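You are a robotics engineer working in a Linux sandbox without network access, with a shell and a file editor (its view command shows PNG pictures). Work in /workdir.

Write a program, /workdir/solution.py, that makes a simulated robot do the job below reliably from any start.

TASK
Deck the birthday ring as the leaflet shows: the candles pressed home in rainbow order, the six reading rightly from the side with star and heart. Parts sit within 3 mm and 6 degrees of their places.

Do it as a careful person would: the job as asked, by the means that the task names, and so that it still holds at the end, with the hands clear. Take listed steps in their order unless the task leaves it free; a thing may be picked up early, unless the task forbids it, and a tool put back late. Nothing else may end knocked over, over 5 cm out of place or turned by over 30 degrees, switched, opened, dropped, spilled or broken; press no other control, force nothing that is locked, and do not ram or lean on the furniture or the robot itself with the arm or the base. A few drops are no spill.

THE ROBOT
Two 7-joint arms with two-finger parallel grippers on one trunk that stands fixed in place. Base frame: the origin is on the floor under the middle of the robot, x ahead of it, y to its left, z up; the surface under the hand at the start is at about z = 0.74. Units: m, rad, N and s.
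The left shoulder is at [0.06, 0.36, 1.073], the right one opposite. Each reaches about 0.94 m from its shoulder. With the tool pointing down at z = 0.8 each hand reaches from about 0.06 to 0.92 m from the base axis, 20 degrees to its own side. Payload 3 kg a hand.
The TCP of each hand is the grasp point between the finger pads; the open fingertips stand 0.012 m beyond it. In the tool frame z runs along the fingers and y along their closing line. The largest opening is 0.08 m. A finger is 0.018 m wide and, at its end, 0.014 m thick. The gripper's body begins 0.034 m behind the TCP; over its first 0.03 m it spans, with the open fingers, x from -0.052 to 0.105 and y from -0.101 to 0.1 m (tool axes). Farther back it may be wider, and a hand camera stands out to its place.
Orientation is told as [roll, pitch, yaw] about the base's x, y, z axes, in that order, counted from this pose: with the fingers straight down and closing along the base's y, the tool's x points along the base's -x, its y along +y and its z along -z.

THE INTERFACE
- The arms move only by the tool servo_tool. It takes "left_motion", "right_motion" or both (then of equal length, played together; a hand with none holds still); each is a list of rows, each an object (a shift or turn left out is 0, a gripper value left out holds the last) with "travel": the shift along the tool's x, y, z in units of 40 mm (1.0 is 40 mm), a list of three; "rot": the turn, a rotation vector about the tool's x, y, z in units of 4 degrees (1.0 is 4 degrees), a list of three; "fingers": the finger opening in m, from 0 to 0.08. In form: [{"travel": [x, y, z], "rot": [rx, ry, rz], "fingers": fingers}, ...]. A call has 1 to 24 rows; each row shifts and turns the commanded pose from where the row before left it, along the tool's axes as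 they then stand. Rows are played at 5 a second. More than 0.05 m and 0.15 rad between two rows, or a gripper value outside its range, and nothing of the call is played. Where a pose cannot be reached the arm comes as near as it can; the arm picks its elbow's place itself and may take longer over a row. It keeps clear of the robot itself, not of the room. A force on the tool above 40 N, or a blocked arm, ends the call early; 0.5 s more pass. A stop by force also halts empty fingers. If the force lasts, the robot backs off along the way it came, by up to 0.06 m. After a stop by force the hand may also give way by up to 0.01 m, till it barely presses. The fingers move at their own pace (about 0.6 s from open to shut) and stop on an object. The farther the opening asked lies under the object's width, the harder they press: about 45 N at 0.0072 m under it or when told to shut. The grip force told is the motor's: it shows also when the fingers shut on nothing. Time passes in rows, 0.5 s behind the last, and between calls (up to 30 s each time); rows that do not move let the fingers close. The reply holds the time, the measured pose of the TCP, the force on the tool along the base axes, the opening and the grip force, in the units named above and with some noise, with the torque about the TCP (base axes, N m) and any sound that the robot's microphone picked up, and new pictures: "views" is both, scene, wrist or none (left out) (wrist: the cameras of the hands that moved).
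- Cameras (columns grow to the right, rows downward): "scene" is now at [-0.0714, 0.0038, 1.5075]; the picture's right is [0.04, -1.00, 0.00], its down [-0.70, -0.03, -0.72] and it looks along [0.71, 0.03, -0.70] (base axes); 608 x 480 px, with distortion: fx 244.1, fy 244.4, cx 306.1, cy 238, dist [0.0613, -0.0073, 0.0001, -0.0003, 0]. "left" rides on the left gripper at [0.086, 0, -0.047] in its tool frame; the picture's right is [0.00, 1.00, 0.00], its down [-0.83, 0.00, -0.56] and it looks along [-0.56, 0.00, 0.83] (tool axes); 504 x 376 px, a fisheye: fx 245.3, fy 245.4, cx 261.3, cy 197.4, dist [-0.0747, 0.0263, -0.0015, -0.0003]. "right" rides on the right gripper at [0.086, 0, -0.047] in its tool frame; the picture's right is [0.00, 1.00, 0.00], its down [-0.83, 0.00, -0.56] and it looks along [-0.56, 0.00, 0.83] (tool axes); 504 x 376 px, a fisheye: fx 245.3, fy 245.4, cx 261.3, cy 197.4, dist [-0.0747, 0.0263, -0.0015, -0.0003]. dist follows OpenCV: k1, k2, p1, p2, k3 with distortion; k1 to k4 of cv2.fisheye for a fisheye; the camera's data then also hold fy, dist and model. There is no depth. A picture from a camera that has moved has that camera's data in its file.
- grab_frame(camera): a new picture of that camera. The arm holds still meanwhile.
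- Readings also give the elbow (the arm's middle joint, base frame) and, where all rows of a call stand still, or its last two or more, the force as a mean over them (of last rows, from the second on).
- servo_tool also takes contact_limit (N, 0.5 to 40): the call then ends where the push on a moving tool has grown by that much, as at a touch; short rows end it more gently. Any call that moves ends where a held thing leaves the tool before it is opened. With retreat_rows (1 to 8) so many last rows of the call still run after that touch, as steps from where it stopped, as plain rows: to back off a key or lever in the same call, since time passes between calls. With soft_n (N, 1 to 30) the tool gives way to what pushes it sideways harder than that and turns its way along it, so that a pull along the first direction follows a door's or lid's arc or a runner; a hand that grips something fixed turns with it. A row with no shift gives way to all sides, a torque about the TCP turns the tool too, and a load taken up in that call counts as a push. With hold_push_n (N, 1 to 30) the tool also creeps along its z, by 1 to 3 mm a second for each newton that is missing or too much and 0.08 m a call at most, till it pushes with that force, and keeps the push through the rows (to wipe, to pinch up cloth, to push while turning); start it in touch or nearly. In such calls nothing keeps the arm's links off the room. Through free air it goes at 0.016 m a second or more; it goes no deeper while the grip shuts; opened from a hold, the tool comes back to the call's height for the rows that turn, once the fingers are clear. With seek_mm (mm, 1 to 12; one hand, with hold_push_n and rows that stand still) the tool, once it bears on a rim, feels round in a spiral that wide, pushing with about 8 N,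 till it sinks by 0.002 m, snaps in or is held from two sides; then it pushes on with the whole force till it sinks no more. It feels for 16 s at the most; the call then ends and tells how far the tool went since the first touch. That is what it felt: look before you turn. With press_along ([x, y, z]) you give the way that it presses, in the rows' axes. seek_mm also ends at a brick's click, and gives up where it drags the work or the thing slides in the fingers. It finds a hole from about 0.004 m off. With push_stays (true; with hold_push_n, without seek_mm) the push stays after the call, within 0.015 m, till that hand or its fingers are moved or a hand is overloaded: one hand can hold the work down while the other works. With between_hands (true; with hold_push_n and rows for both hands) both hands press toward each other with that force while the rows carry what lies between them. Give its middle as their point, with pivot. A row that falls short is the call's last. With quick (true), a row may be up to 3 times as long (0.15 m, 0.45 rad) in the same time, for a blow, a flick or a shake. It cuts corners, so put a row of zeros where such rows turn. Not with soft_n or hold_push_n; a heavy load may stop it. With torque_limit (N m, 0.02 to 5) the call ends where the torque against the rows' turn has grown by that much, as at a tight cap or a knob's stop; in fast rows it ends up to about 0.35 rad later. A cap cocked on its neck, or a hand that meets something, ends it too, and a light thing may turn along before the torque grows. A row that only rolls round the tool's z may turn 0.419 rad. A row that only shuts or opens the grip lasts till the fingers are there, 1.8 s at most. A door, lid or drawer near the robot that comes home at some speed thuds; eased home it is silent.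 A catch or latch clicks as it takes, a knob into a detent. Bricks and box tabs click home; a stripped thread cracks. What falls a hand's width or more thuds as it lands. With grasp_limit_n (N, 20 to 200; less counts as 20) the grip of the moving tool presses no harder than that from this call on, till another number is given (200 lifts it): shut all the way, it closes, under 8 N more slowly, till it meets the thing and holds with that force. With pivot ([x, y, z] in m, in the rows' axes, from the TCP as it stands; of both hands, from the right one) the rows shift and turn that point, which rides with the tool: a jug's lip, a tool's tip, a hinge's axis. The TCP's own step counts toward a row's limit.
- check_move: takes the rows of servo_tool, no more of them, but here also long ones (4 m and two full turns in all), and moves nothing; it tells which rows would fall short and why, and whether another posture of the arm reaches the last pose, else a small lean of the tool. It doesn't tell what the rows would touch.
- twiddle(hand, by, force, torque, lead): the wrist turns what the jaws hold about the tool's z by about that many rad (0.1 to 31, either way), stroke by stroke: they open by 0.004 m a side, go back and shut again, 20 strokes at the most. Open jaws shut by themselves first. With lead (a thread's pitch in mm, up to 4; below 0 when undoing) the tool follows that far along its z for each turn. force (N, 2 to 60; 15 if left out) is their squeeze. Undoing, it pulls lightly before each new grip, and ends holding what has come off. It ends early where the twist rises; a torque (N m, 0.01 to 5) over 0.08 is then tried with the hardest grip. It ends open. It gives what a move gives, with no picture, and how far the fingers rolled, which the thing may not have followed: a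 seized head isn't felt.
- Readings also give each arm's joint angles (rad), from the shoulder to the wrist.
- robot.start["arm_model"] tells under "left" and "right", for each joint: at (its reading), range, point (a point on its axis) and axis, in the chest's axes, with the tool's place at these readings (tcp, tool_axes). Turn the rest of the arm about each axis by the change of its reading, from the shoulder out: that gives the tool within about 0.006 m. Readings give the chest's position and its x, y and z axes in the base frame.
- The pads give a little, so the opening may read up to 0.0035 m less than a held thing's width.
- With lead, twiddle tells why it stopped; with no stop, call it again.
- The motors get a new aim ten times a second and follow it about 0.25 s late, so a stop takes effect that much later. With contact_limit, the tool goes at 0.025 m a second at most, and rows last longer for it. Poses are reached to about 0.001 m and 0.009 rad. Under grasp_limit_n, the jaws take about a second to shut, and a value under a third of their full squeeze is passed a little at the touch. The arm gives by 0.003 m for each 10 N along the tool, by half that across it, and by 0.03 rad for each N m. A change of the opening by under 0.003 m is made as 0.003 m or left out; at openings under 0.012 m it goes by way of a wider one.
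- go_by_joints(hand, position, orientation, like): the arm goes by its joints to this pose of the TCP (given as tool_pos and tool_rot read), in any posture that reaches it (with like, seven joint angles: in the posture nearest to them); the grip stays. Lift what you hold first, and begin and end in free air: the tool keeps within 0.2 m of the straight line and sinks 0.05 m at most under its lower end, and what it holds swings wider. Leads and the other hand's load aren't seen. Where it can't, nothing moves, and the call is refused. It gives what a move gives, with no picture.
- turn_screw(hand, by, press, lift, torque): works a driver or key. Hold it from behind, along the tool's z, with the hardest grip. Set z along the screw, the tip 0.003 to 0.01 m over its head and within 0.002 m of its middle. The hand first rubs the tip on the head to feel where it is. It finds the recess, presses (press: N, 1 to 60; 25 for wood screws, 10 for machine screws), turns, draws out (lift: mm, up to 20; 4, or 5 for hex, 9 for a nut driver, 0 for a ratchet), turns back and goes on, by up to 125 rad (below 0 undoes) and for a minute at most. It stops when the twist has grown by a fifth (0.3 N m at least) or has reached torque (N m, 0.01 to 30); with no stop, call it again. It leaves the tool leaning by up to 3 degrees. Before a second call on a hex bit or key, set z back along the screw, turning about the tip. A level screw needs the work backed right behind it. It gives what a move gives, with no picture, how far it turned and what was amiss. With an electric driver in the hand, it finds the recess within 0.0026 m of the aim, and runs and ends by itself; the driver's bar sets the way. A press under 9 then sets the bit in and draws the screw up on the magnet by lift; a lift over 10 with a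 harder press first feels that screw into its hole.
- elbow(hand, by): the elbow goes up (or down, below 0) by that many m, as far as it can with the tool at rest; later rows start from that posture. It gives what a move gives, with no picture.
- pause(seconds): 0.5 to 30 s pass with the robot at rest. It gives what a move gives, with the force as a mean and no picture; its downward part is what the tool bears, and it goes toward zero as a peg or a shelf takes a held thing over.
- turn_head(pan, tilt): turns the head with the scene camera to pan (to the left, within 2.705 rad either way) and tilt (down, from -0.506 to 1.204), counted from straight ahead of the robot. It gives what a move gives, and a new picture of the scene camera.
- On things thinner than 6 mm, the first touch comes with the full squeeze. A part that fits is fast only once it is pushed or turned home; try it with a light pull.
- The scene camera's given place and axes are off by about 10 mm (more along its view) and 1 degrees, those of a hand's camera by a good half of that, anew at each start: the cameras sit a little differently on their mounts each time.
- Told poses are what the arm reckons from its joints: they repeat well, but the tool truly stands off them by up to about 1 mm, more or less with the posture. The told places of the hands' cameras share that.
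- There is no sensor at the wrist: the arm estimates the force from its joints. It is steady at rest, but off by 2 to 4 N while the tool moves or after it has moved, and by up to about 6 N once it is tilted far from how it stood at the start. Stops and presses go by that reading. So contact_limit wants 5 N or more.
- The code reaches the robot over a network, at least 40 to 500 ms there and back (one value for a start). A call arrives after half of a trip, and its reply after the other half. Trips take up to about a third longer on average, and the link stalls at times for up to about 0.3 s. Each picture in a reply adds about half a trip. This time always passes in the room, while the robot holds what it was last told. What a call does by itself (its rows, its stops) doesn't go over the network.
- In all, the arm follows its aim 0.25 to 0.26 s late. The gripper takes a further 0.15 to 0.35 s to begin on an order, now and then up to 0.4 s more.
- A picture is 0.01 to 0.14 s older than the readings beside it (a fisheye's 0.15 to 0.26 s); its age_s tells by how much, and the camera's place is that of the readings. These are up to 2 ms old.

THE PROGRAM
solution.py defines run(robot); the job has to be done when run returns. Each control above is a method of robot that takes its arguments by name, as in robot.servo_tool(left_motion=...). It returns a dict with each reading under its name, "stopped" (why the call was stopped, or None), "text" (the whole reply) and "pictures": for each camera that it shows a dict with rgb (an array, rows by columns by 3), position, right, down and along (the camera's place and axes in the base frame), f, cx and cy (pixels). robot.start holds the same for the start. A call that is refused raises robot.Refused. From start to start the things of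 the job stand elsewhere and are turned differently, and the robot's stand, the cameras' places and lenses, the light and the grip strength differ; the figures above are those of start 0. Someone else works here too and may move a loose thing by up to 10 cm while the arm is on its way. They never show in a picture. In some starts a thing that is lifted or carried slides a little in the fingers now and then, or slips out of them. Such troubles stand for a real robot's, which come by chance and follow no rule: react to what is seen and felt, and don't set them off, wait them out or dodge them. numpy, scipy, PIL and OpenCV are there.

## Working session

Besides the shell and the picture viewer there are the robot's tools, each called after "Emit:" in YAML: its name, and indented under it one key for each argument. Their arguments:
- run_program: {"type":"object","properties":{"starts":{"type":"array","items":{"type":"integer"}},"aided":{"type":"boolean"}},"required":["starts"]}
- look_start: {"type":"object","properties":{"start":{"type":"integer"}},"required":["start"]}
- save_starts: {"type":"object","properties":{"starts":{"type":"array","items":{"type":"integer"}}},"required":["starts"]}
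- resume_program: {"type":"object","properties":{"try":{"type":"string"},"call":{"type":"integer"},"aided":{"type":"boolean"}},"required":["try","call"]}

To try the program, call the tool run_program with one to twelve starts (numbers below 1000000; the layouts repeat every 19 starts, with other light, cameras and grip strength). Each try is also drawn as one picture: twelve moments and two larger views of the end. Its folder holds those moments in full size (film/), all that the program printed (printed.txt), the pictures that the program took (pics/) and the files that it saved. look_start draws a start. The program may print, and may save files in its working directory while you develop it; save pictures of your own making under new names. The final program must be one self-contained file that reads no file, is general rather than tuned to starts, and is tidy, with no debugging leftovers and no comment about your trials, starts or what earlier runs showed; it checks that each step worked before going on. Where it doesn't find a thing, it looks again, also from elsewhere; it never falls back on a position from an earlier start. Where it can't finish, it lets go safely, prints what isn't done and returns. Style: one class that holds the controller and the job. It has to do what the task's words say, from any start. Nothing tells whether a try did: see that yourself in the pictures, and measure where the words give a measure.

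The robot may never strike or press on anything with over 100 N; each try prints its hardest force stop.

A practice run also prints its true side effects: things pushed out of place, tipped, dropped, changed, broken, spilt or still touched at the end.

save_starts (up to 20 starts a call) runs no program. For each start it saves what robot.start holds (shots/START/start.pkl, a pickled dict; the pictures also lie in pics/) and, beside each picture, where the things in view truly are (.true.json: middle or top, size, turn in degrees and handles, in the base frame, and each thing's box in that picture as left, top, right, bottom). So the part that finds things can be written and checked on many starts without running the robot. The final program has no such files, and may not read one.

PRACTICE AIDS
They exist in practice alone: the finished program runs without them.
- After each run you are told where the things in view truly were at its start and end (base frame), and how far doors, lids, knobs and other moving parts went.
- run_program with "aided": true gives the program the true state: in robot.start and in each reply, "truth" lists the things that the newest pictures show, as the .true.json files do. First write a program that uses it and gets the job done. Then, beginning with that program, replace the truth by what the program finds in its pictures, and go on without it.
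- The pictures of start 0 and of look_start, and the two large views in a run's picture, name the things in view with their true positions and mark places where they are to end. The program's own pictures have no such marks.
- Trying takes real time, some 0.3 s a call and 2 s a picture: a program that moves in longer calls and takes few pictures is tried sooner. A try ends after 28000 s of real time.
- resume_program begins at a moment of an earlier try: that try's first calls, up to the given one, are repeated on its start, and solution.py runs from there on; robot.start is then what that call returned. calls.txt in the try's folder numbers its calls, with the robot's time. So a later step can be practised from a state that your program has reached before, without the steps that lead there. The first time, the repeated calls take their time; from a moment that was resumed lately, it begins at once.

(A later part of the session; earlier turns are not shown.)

View /workdir/v/a.png

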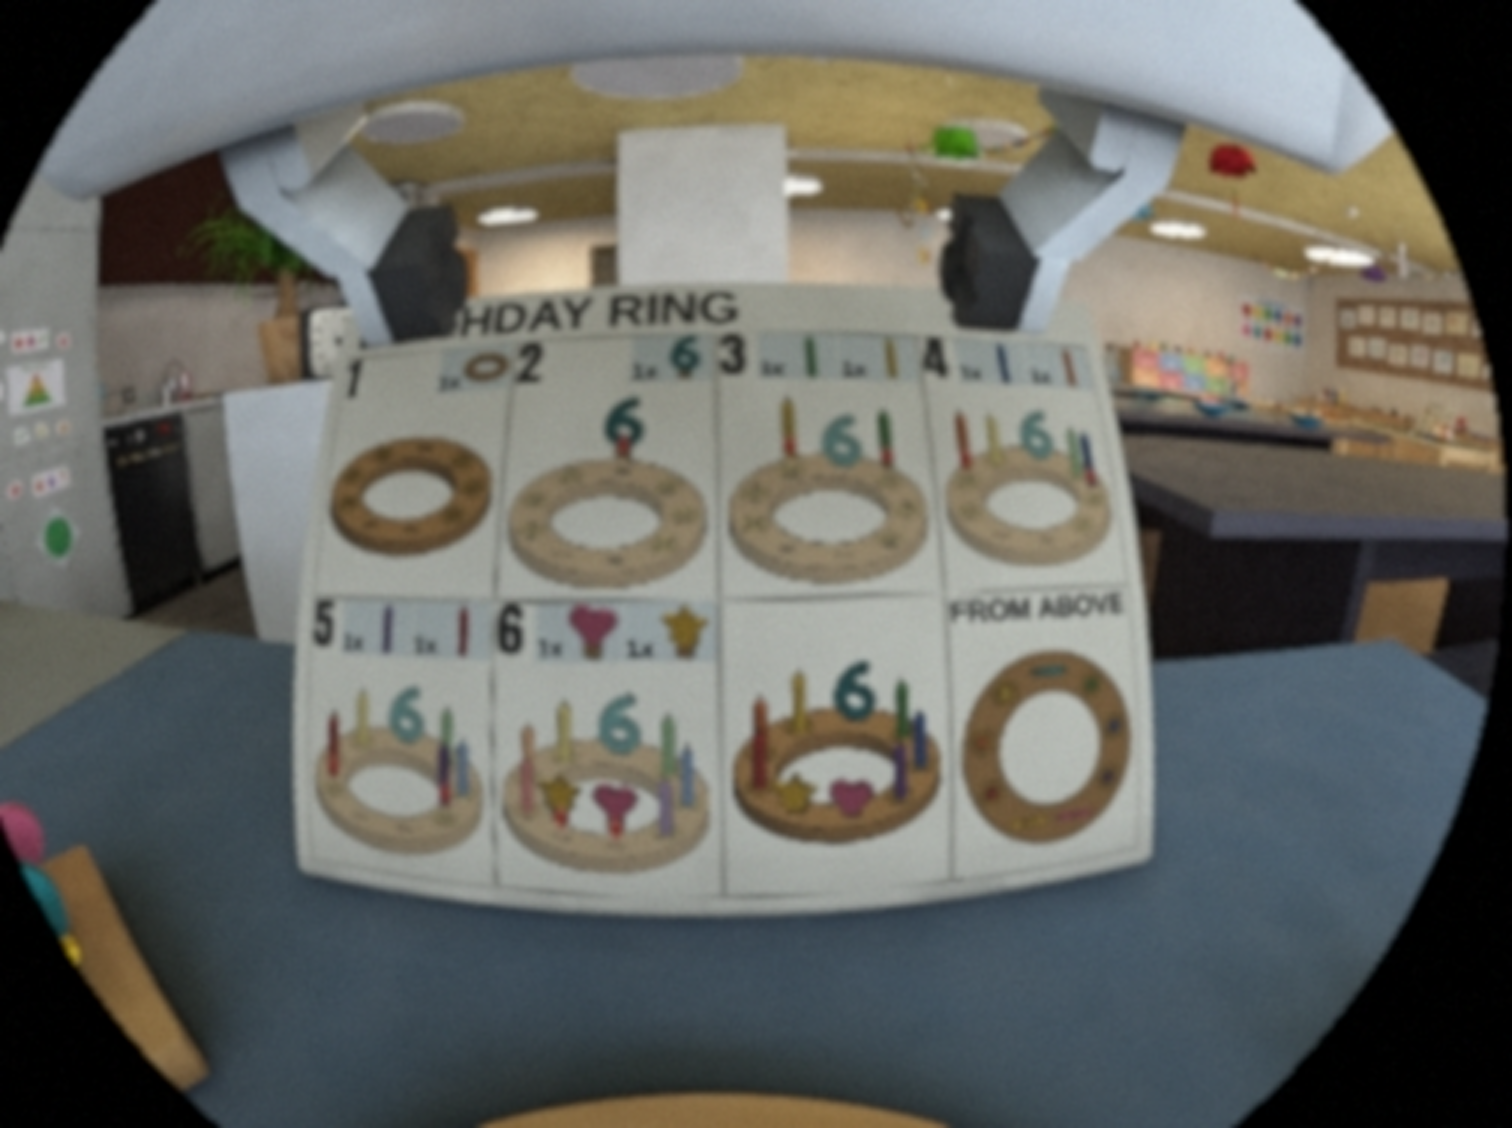

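View /workdir/v/b.png

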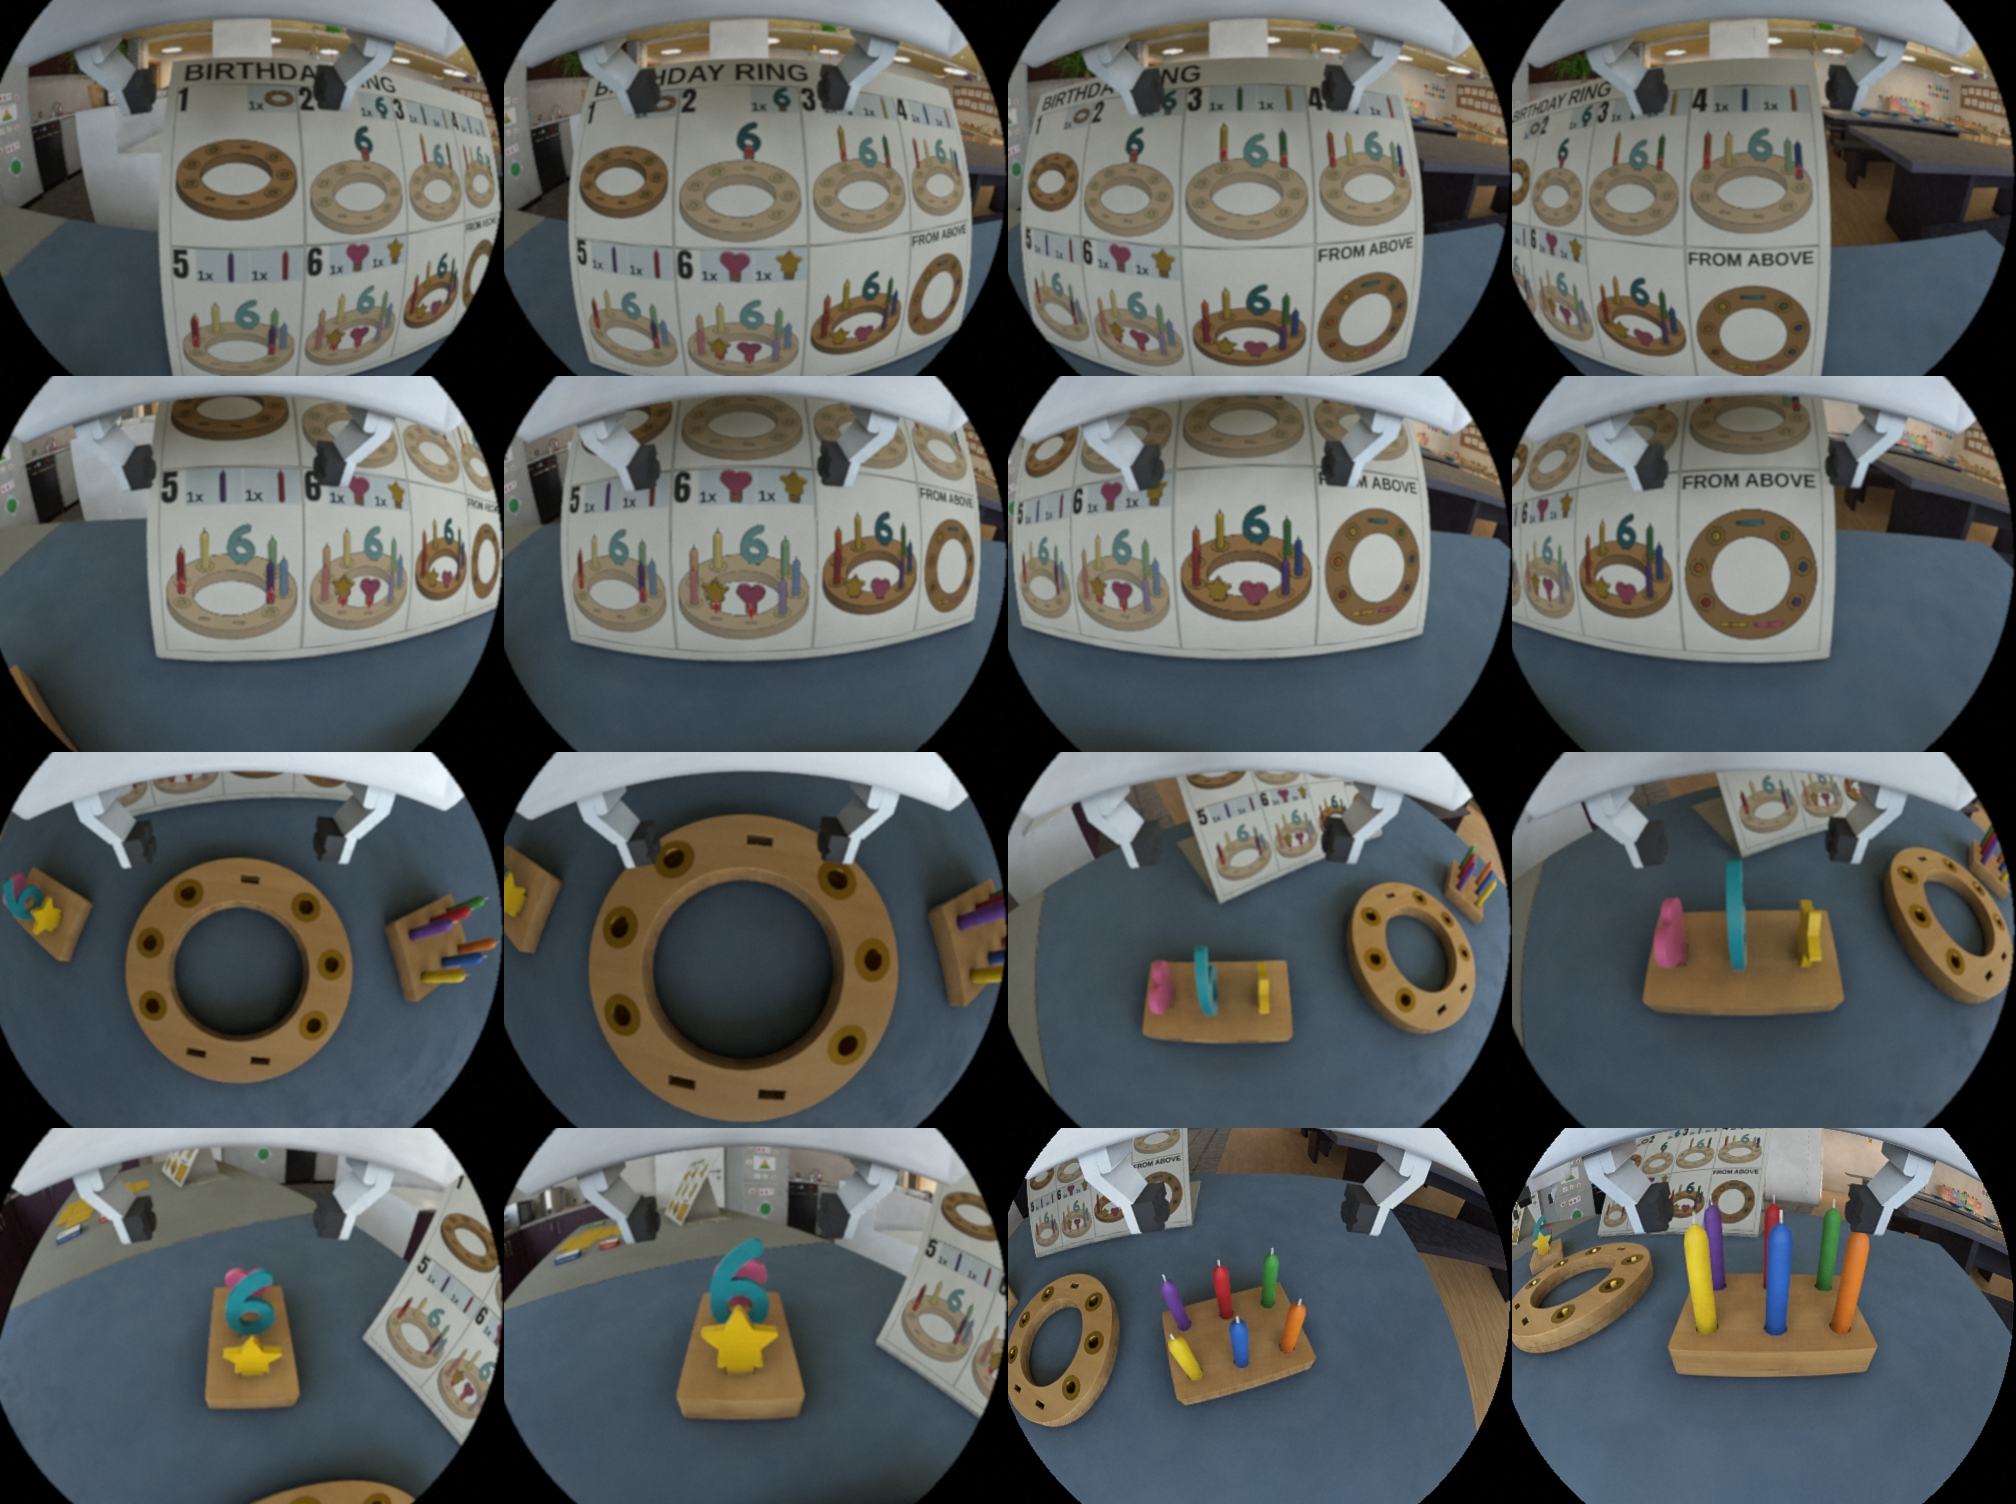

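```bash
cd /workdir; python3 -c "
import cv2, numpy as np, pickle
L=pickle.load(open('runs/003_start2/log.pkl','rb'))
ims=[cv2.cvtColor(l[2]['pictures'][l[1]]['rgb'],cv2.COLOR_RGB2BGR)[::-1,::-1] for l in L]
z=lambda im,k:cv2.resize(im,None,fx=k,fy=k,interpolation=cv2.INTER_CUBIC)
a=np.hstack([z(ims[7][100:290,150:340],4.5),z(ims[8][100:290,150:340],4.5)])
b=np.hstack([z(ims[14][100:290,140:330],4.5),z(ims[16][60:250,160:350],4.5)])
cv2.imwrite('v/a.png',np.vstack([a,b]))
cv2.imwrite('v/b.png',z(ims[10][40:376,60:420],4))
"
```

```text
(no output)
```

View /workdir/v/a.png

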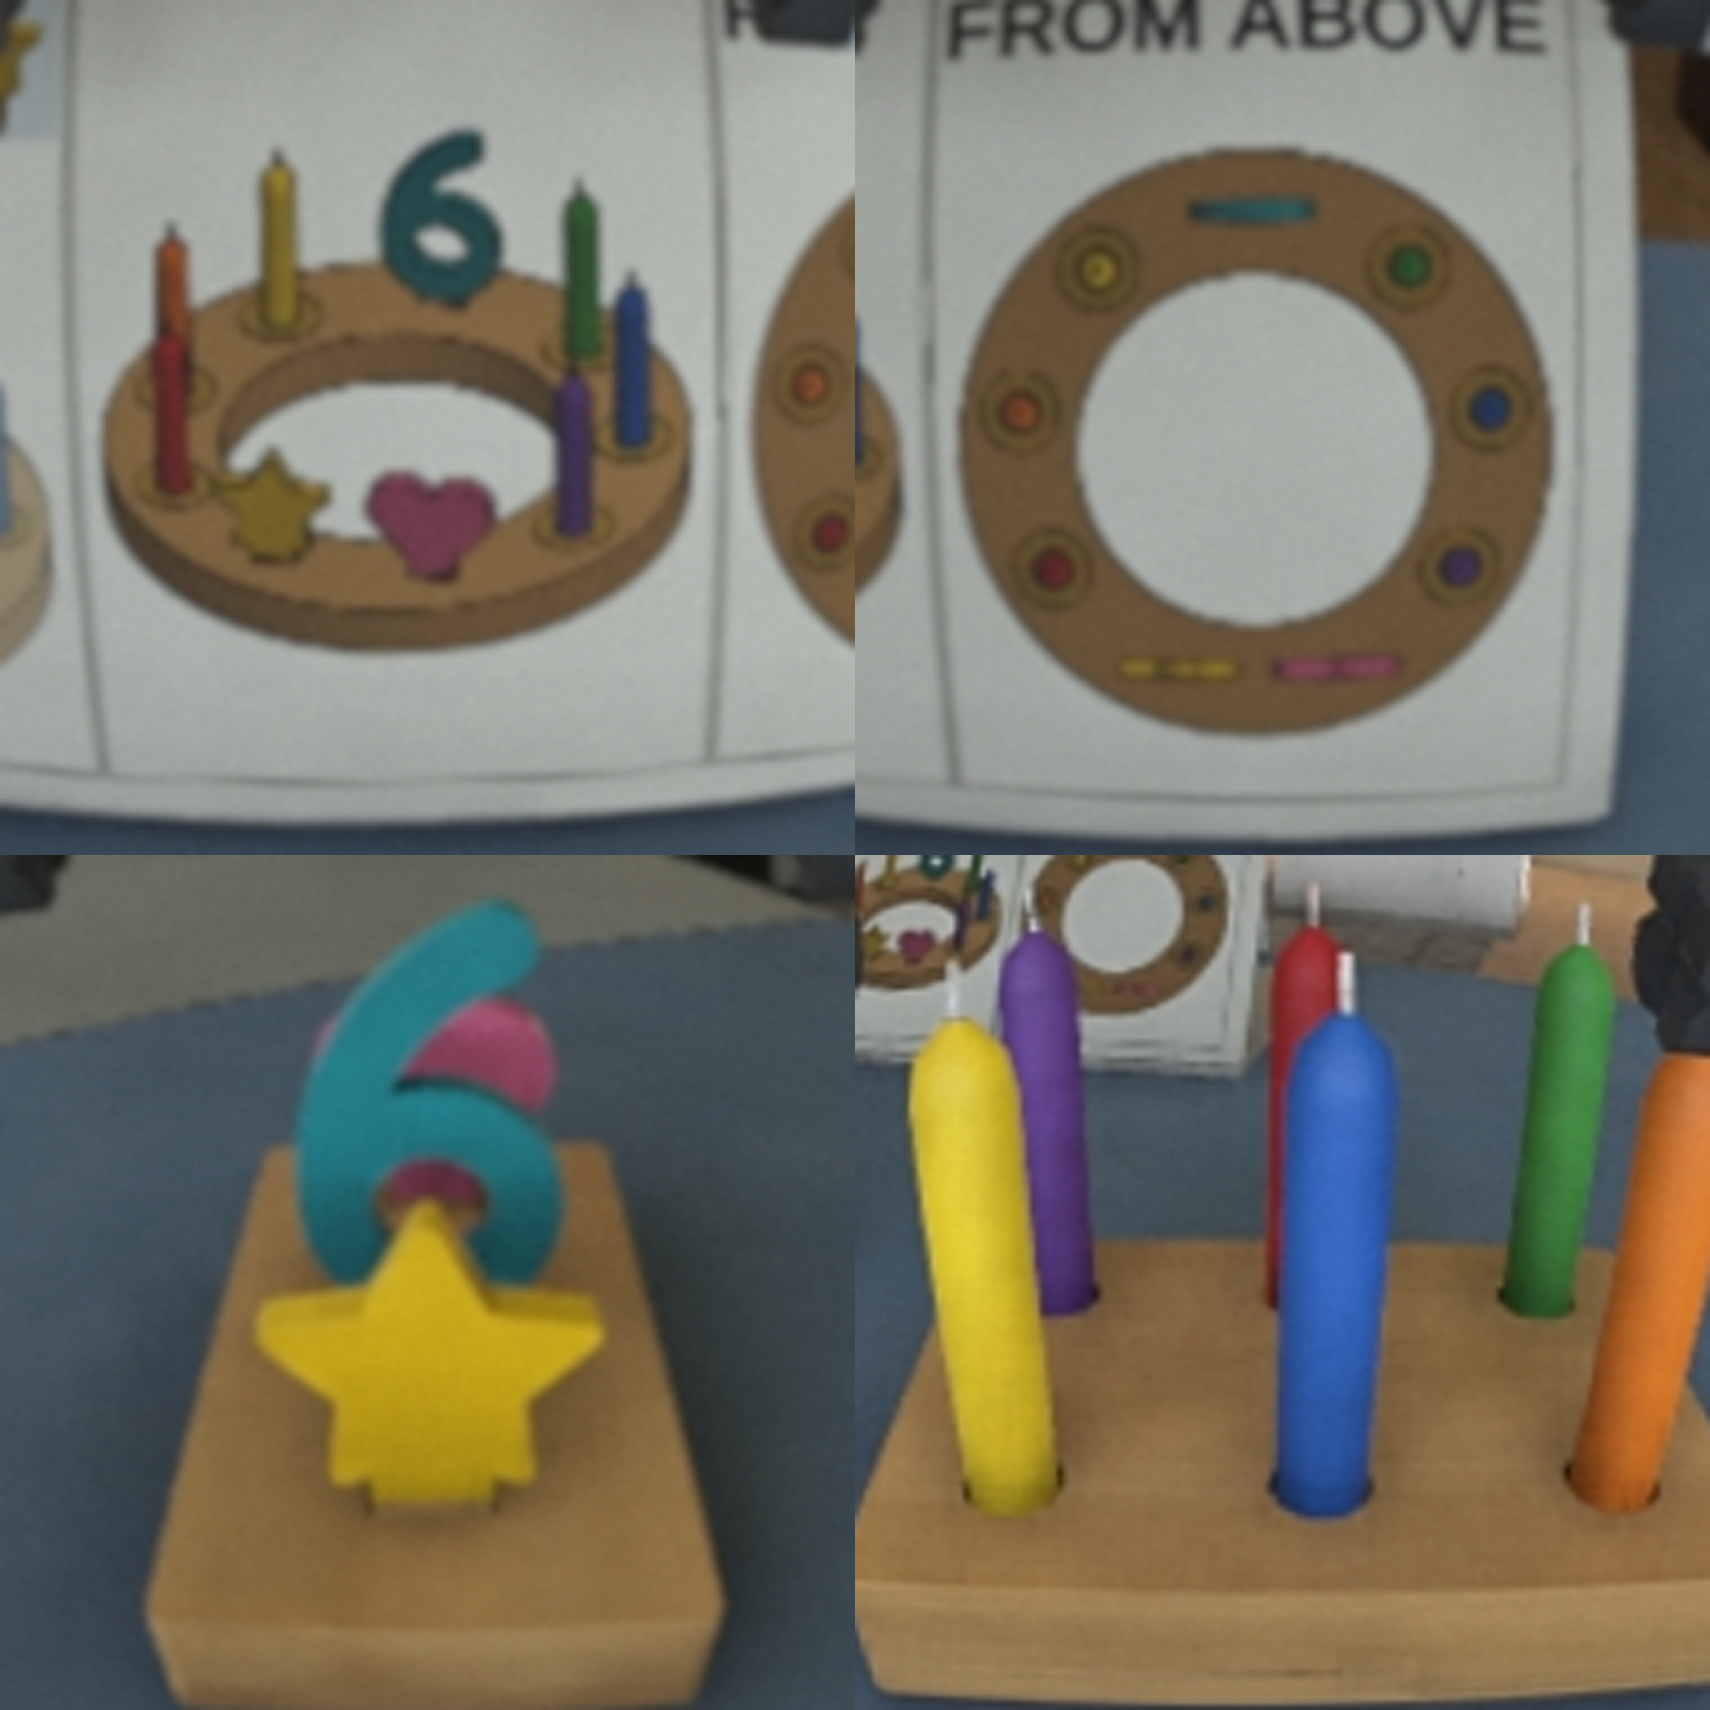

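View /workdir/v/b.png

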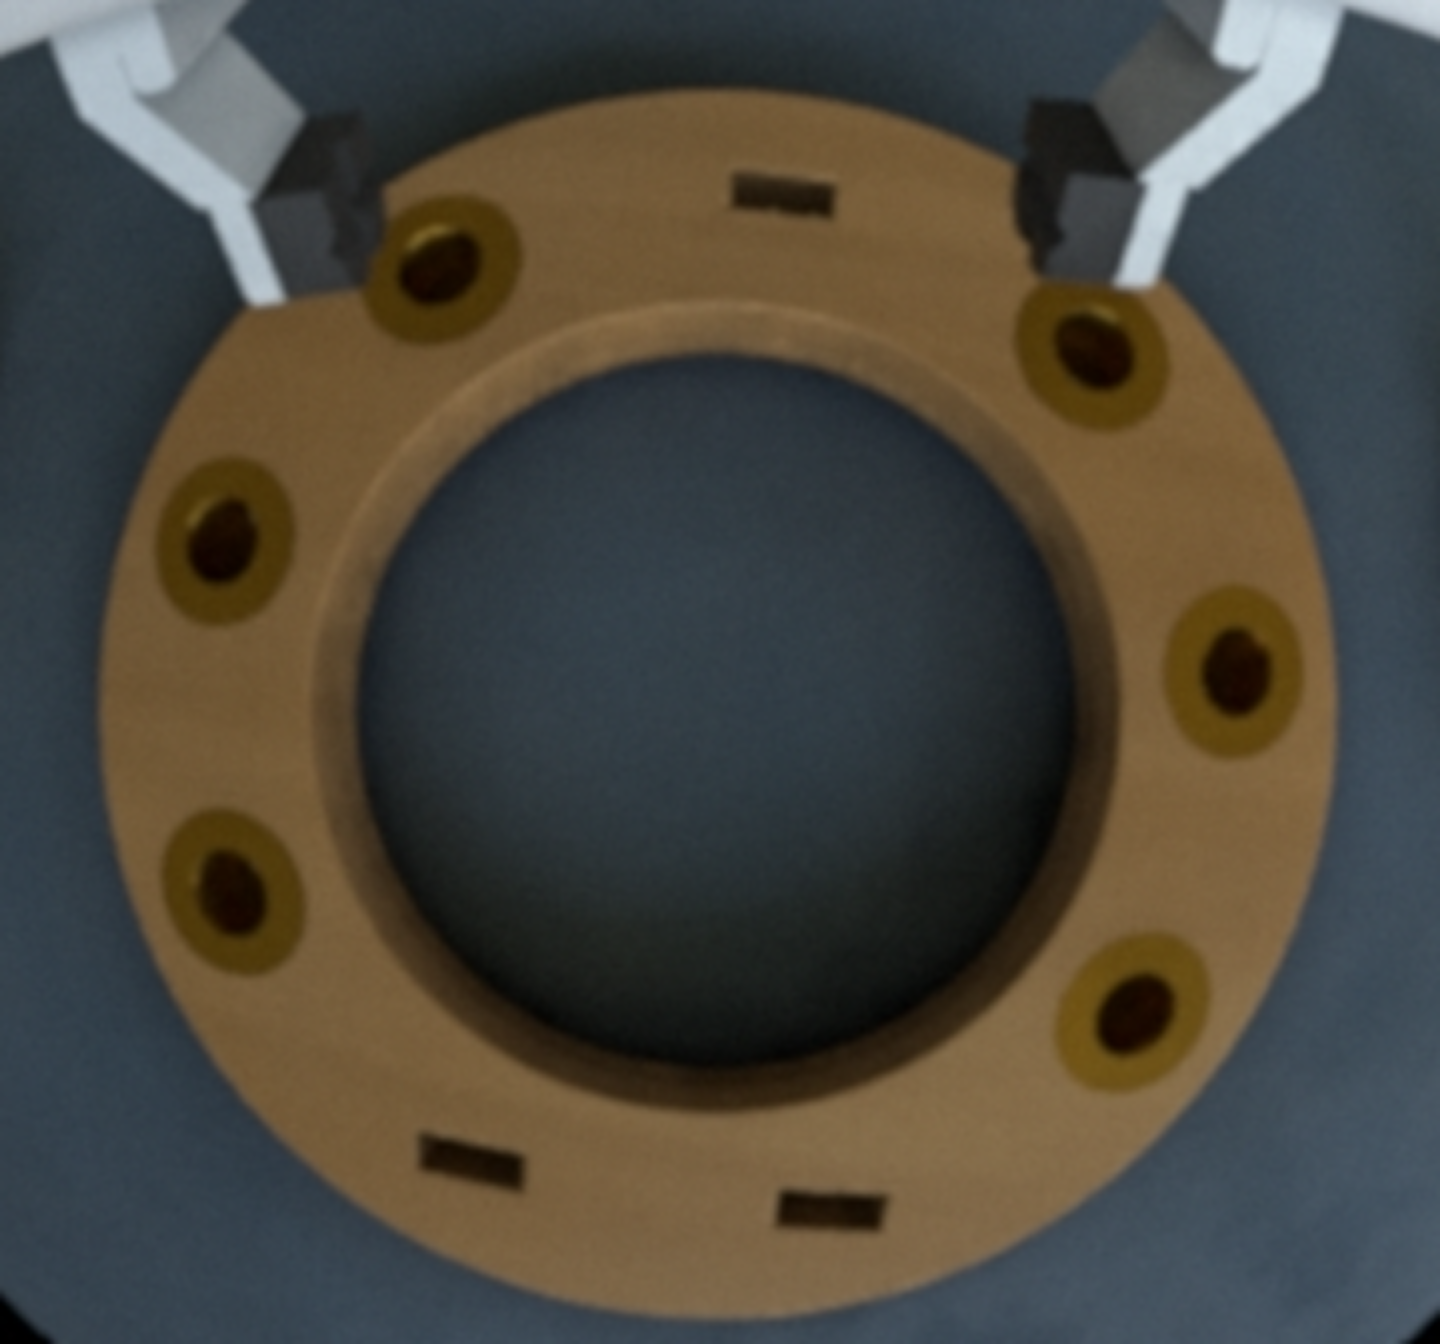

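```bash
cd /workdir; cat > dev/layouts.py <<'EOF'
import json, numpy as np
COL=['red','orange','yellow','green','blue','purple']
ANG=dict(six=90,yellow=130,orange=170,red=210,star=250,heart=290,purple=330,blue=10,green=50)
def layout(i):
    best={}
    for c in ('scene','left','right'):
        t=json.load(open(f'/workdir/shots/{i}/pics/000_{c}.true.json'))['things']
        cs=[x for x in t if x['name']=='birthday candle']
        if len(cs)==6: best.update(zip(COL,cs))
        for x in t:
            k={'birthday ring':'ring','number six':'six','wooden star':'star','wooden heart':'heart','candle block':'block','figure holder':'holder','leaflet':'leaflet'}.get(x['name'])
            if k: best[k]=x
    return best
if __name__=='__main__':
  SH=dict(L=np.array([0.06,0.36]),R=np.array([0.06,-0.36]))
  for i in range(19):
    b=layout(i); r=b['ring']; out=[]
    for k,a in ANG.items():
        w=np.radians(a+r['yaw']); q=np.array(r['centre'][:2])+0.102*np.array([np.cos(w),np.sin(w)])
        p=np.array(b[k]['centre'][:2])
        d={h:(np.linalg.norm(p-s),np.linalg.norm(q-s)) for h,s in SH.items()}
        h=min(d,key=lambda h:max(d[h]))
        if max(d[h])>0.785: out.append(f"{k} L{d['L'][0]:.3f}/{d['L'][1]:.3f} R{d['R'][0]:.3f}/{d['R'][1]:.3f}")
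    print(i,r['centre'][:2],r['yaw'],b.get('leaflet',{}).get('centre'),'\n     '+'\n     '.join(out) if out else '')
EOF
python3 dev/layouts.py
```

```text
0 [0.744, 0.133] -171.0 None 
     yellow L0.778/0.816 R0.656/0.872
     orange L0.847/0.819 R0.632/0.927
     red L0.856/0.780 R0.701/0.945
     purple L0.824/0.619 R0.713/0.792
1 [0.739, 0.126] -13.0 None 
     yellow L0.789/0.649 R0.697/0.856
     orange L0.798/0.616 R0.616/0.787
     purple L0.850/0.812 R0.732/0.861
     blue L0.792/0.817 R0.656/0.917
     green L0.858/0.780 R0.656/0.937
2 [0.56, 0.1] -98.0 [0.891, 0.125, 0.873] 
3 [0.551, -0.005] 92.0 [0.859, -0.056, 0.873] 
4 [0.739, -0.052] -169.0 None 
     six L0.753/0.866 R0.941/0.729
     yellow L0.938/0.895 R0.681/0.797
     orange L0.983/0.882 R0.643/0.840
     red L1.014/0.831 R0.717/0.844
5 [0.674, 0.067] 93.0 None 
6 [0.637, -0.118] 90.0 [0.911, 0.024, 0.873] 
7 [0.706, -0.043] -74.0 None 
     six L0.770/0.833 R0.976/0.820
     yellow L0.971/0.772 R0.718/0.810
     star L0.786/0.673 R0.953/0.633
     green L1.087/0.863 R0.795/0.789
8 [0.642, 0.122] -175.0 None 
     six L0.807/0.682 R1.111/0.703
     orange L0.854/0.727 R0.686/0.831
     red L0.863/0.689 R0.753/0.857
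     star L0.832/0.624 R1.102/0.841
9 [0.602, 0.073] -87.0 None 
10 [0.636, -0.024] -21.0 None 
11 [0.635, 0.073] 89.0 None 
12 [0.579, -0.106] 169.0 None 
13 [0.65, 0.002] -97.0 [0.961, 0.096, 0.873] 
     yellow L0.796/0.740 R0.564/0.794
14 [0.648, 0.018] 159.0 None 
     red L0.919/0.762 R0.680/0.793
15 [0.643, 0.002] -162.0 [0.946, 0.079, 0.873] 
16 [0.673, 0.076] -167.0 None 
     yellow L0.853/0.776 R0.735/0.789
     orange L0.870/0.767 R0.665/0.840
     red L0.920/0.720 R0.744/0.853
17 [0.601, -0.065] -106.0 [0.905, -0.005, 0.873] 
18 [0.631, 0.065] 124.0 [0.945, 0.133, 0.873] 
```

View /workdir/runs/003_start2/film.png

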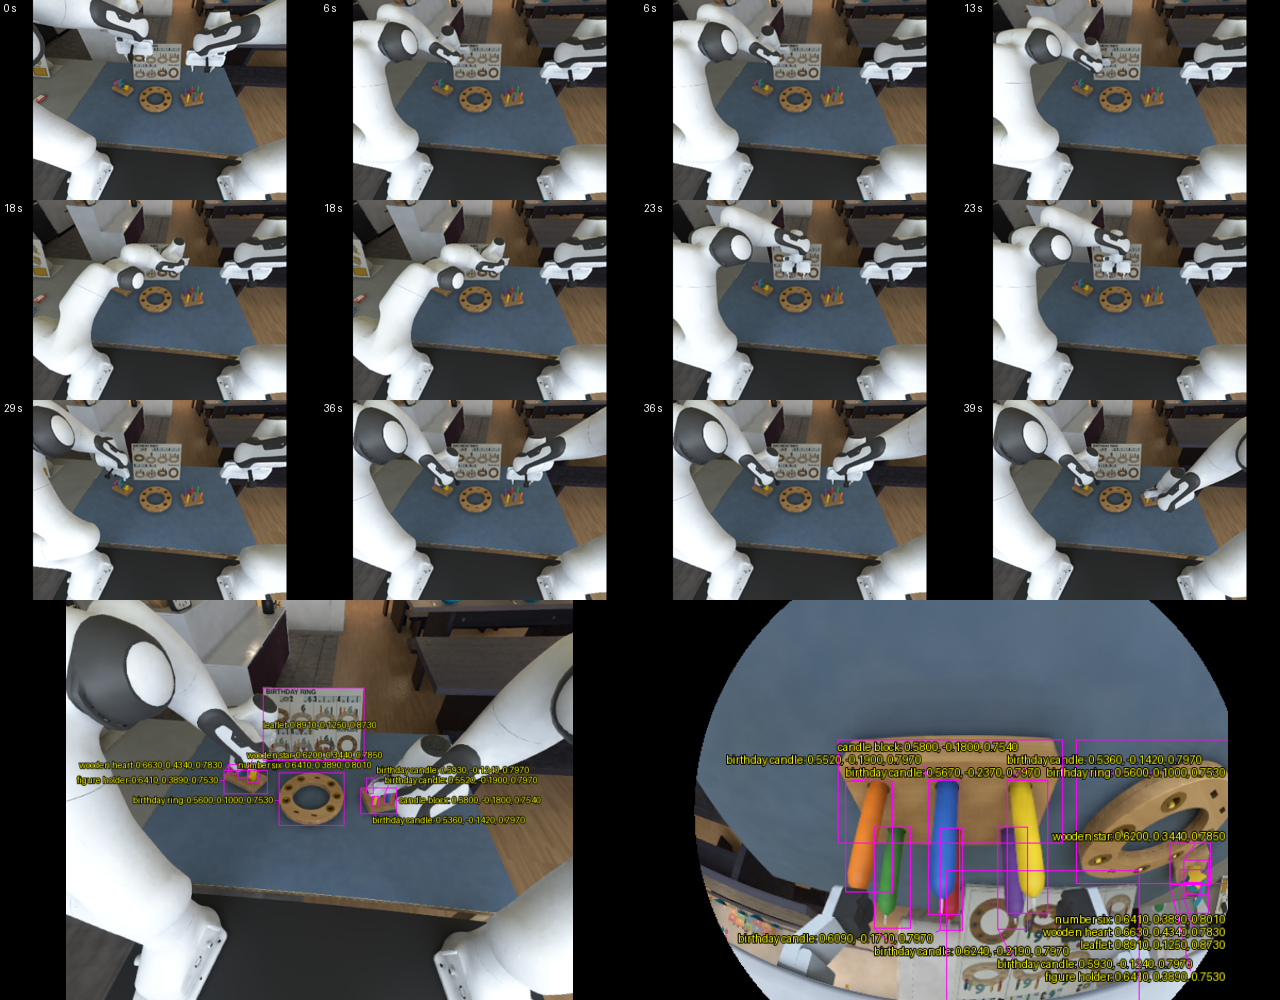

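```bash
cd /workdir; cat > dev/cam.py <<'EOF'
import numpy as np, cv2
from scipy.spatial.transform import Rotation as Rot
class View:
    def __init__(s,p,corr=np.zeros(6)):
        s.rgb=p['rgb']; s.p=p
        s.R0=np.array([p['right'],p['down'],p['along']],float).T
        u,_,vt=np.linalg.svd(s.R0); s.R0=u@vt
        s.c0=np.array(p['position'],float); s.set(corr)
        s.f=np.array([p['f'],p['fy']]); s.pp=np.array([p['cx'],p['cy']]); s.k=np.array(p['dist']); s.fish=p['model']=='fisheye'
    def set(s,corr):
        s.c=s.c0+s.R0@corr[:3]; s.R=s.R0@Rot.from_rotvec(corr[3:6]).as_matrix(); return s
    def proj(s,P):
        Q=(np.asarray(P)-s.c)@s.R
        r=np.hypot(Q[...,0],Q[...,1])+1e-12
        if s.fish:
            t=np.arctan2(r,Q[...,2]); t2=t*t; k=s.k
            d=t*(1+t2*(k[0]+t2*(k[1]+t2*(k[2]+t2*k[3]))))
            return Q[...,:2]*(d/r)[...,None]*s.f+s.pp
        x=Q[...,:2]/Q[...,2:]; r2=(x*x).sum(-1,keepdims=True); k=s.k
        return x*(1+r2*(k[0]+r2*k[1]))*s.f+s.pp
    def ray(s,uv):
        x=(np.asarray(uv,float)-s.pp)/s.f; d=np.linalg.norm(x,axis=-1)+1e-12; k=s.k; t=d.copy()
        for _ in range(12):
            t2=t*t
            t=d/(1+t2*(k[0]+t2*(k[1]+t2*(k[2]+t2*k[3])))) if s.fish else d/(1+t2*(k[0]+t2*k[1]))
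        if not s.fish: t=np.arctan(t)
        return np.concatenate([x*(np.sin(t)/d)[...,None],np.cos(t)[...,None]],-1)@s.R.T
    def hit(s,uv,z):
        r=s.ray(uv); return s.c+r*((z-s.c[2])/r[...,2])[...,None]
    def plane(s,o,a,b,w,h,res):
        u,v=np.meshgrid((np.arange(w)-(w-1)/2)*res,-(np.arange(h)-(h-1)/2)*res)
        uv=s.proj(np.array(o)+u[...,None]*np.array(a)+v[...,None]*np.array(b)).astype(np.float32)
        return cv2.remap(np.ascontiguousarray(s.rgb),uv[...,0],uv[...,1],cv2.INTER_CUBIC)
def save(n,im): cv2.imwrite(n,cv2.cvtColor(np.ascontiguousarray(im),cv2.COLOR_RGB2BGR))
def grid(ims,n):
    ims=list(ims)
    while len(ims)%n: ims.append(np.zeros_like(ims[0]))
    return np.vstack([np.hstack(ims[i:i+n]) for i in range(0,len(ims),n)])
EOF
python3 -c "
import sys; sys.path.insert(0,'dev')
from cam import *
import pickle
L=pickle.load(open('runs/003_start2/log.pkl','rb'))
a=np.radians(-98); X=[np.cos(a),np.sin(a),0]; Y=[-np.sin(a),np.cos(a),0]
ims=[]
for i in (9,10,12,15):
    v=View(L[i][2]['pictures'][L[i][1]])
    im=v.plane([0.56,0.1,0.766],X,Y,800,800,0.00035)
    for r in (0.076,0.102,0.128): cv2.circle(im,(400,400),int(r/0.00035),(255,255,255),1)
    for k in range(9):
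        t=np.radians(90+40*k); cv2.drawMarker(im,(int(400+0.102/0.00035*np.cos(t)),int(400-0.102/0.00035*np.sin(t))),(0,255,0),0,14)
    ims.append(im)
save('v/a.png',grid(ims,2))
"
```

```text
(no output)
```

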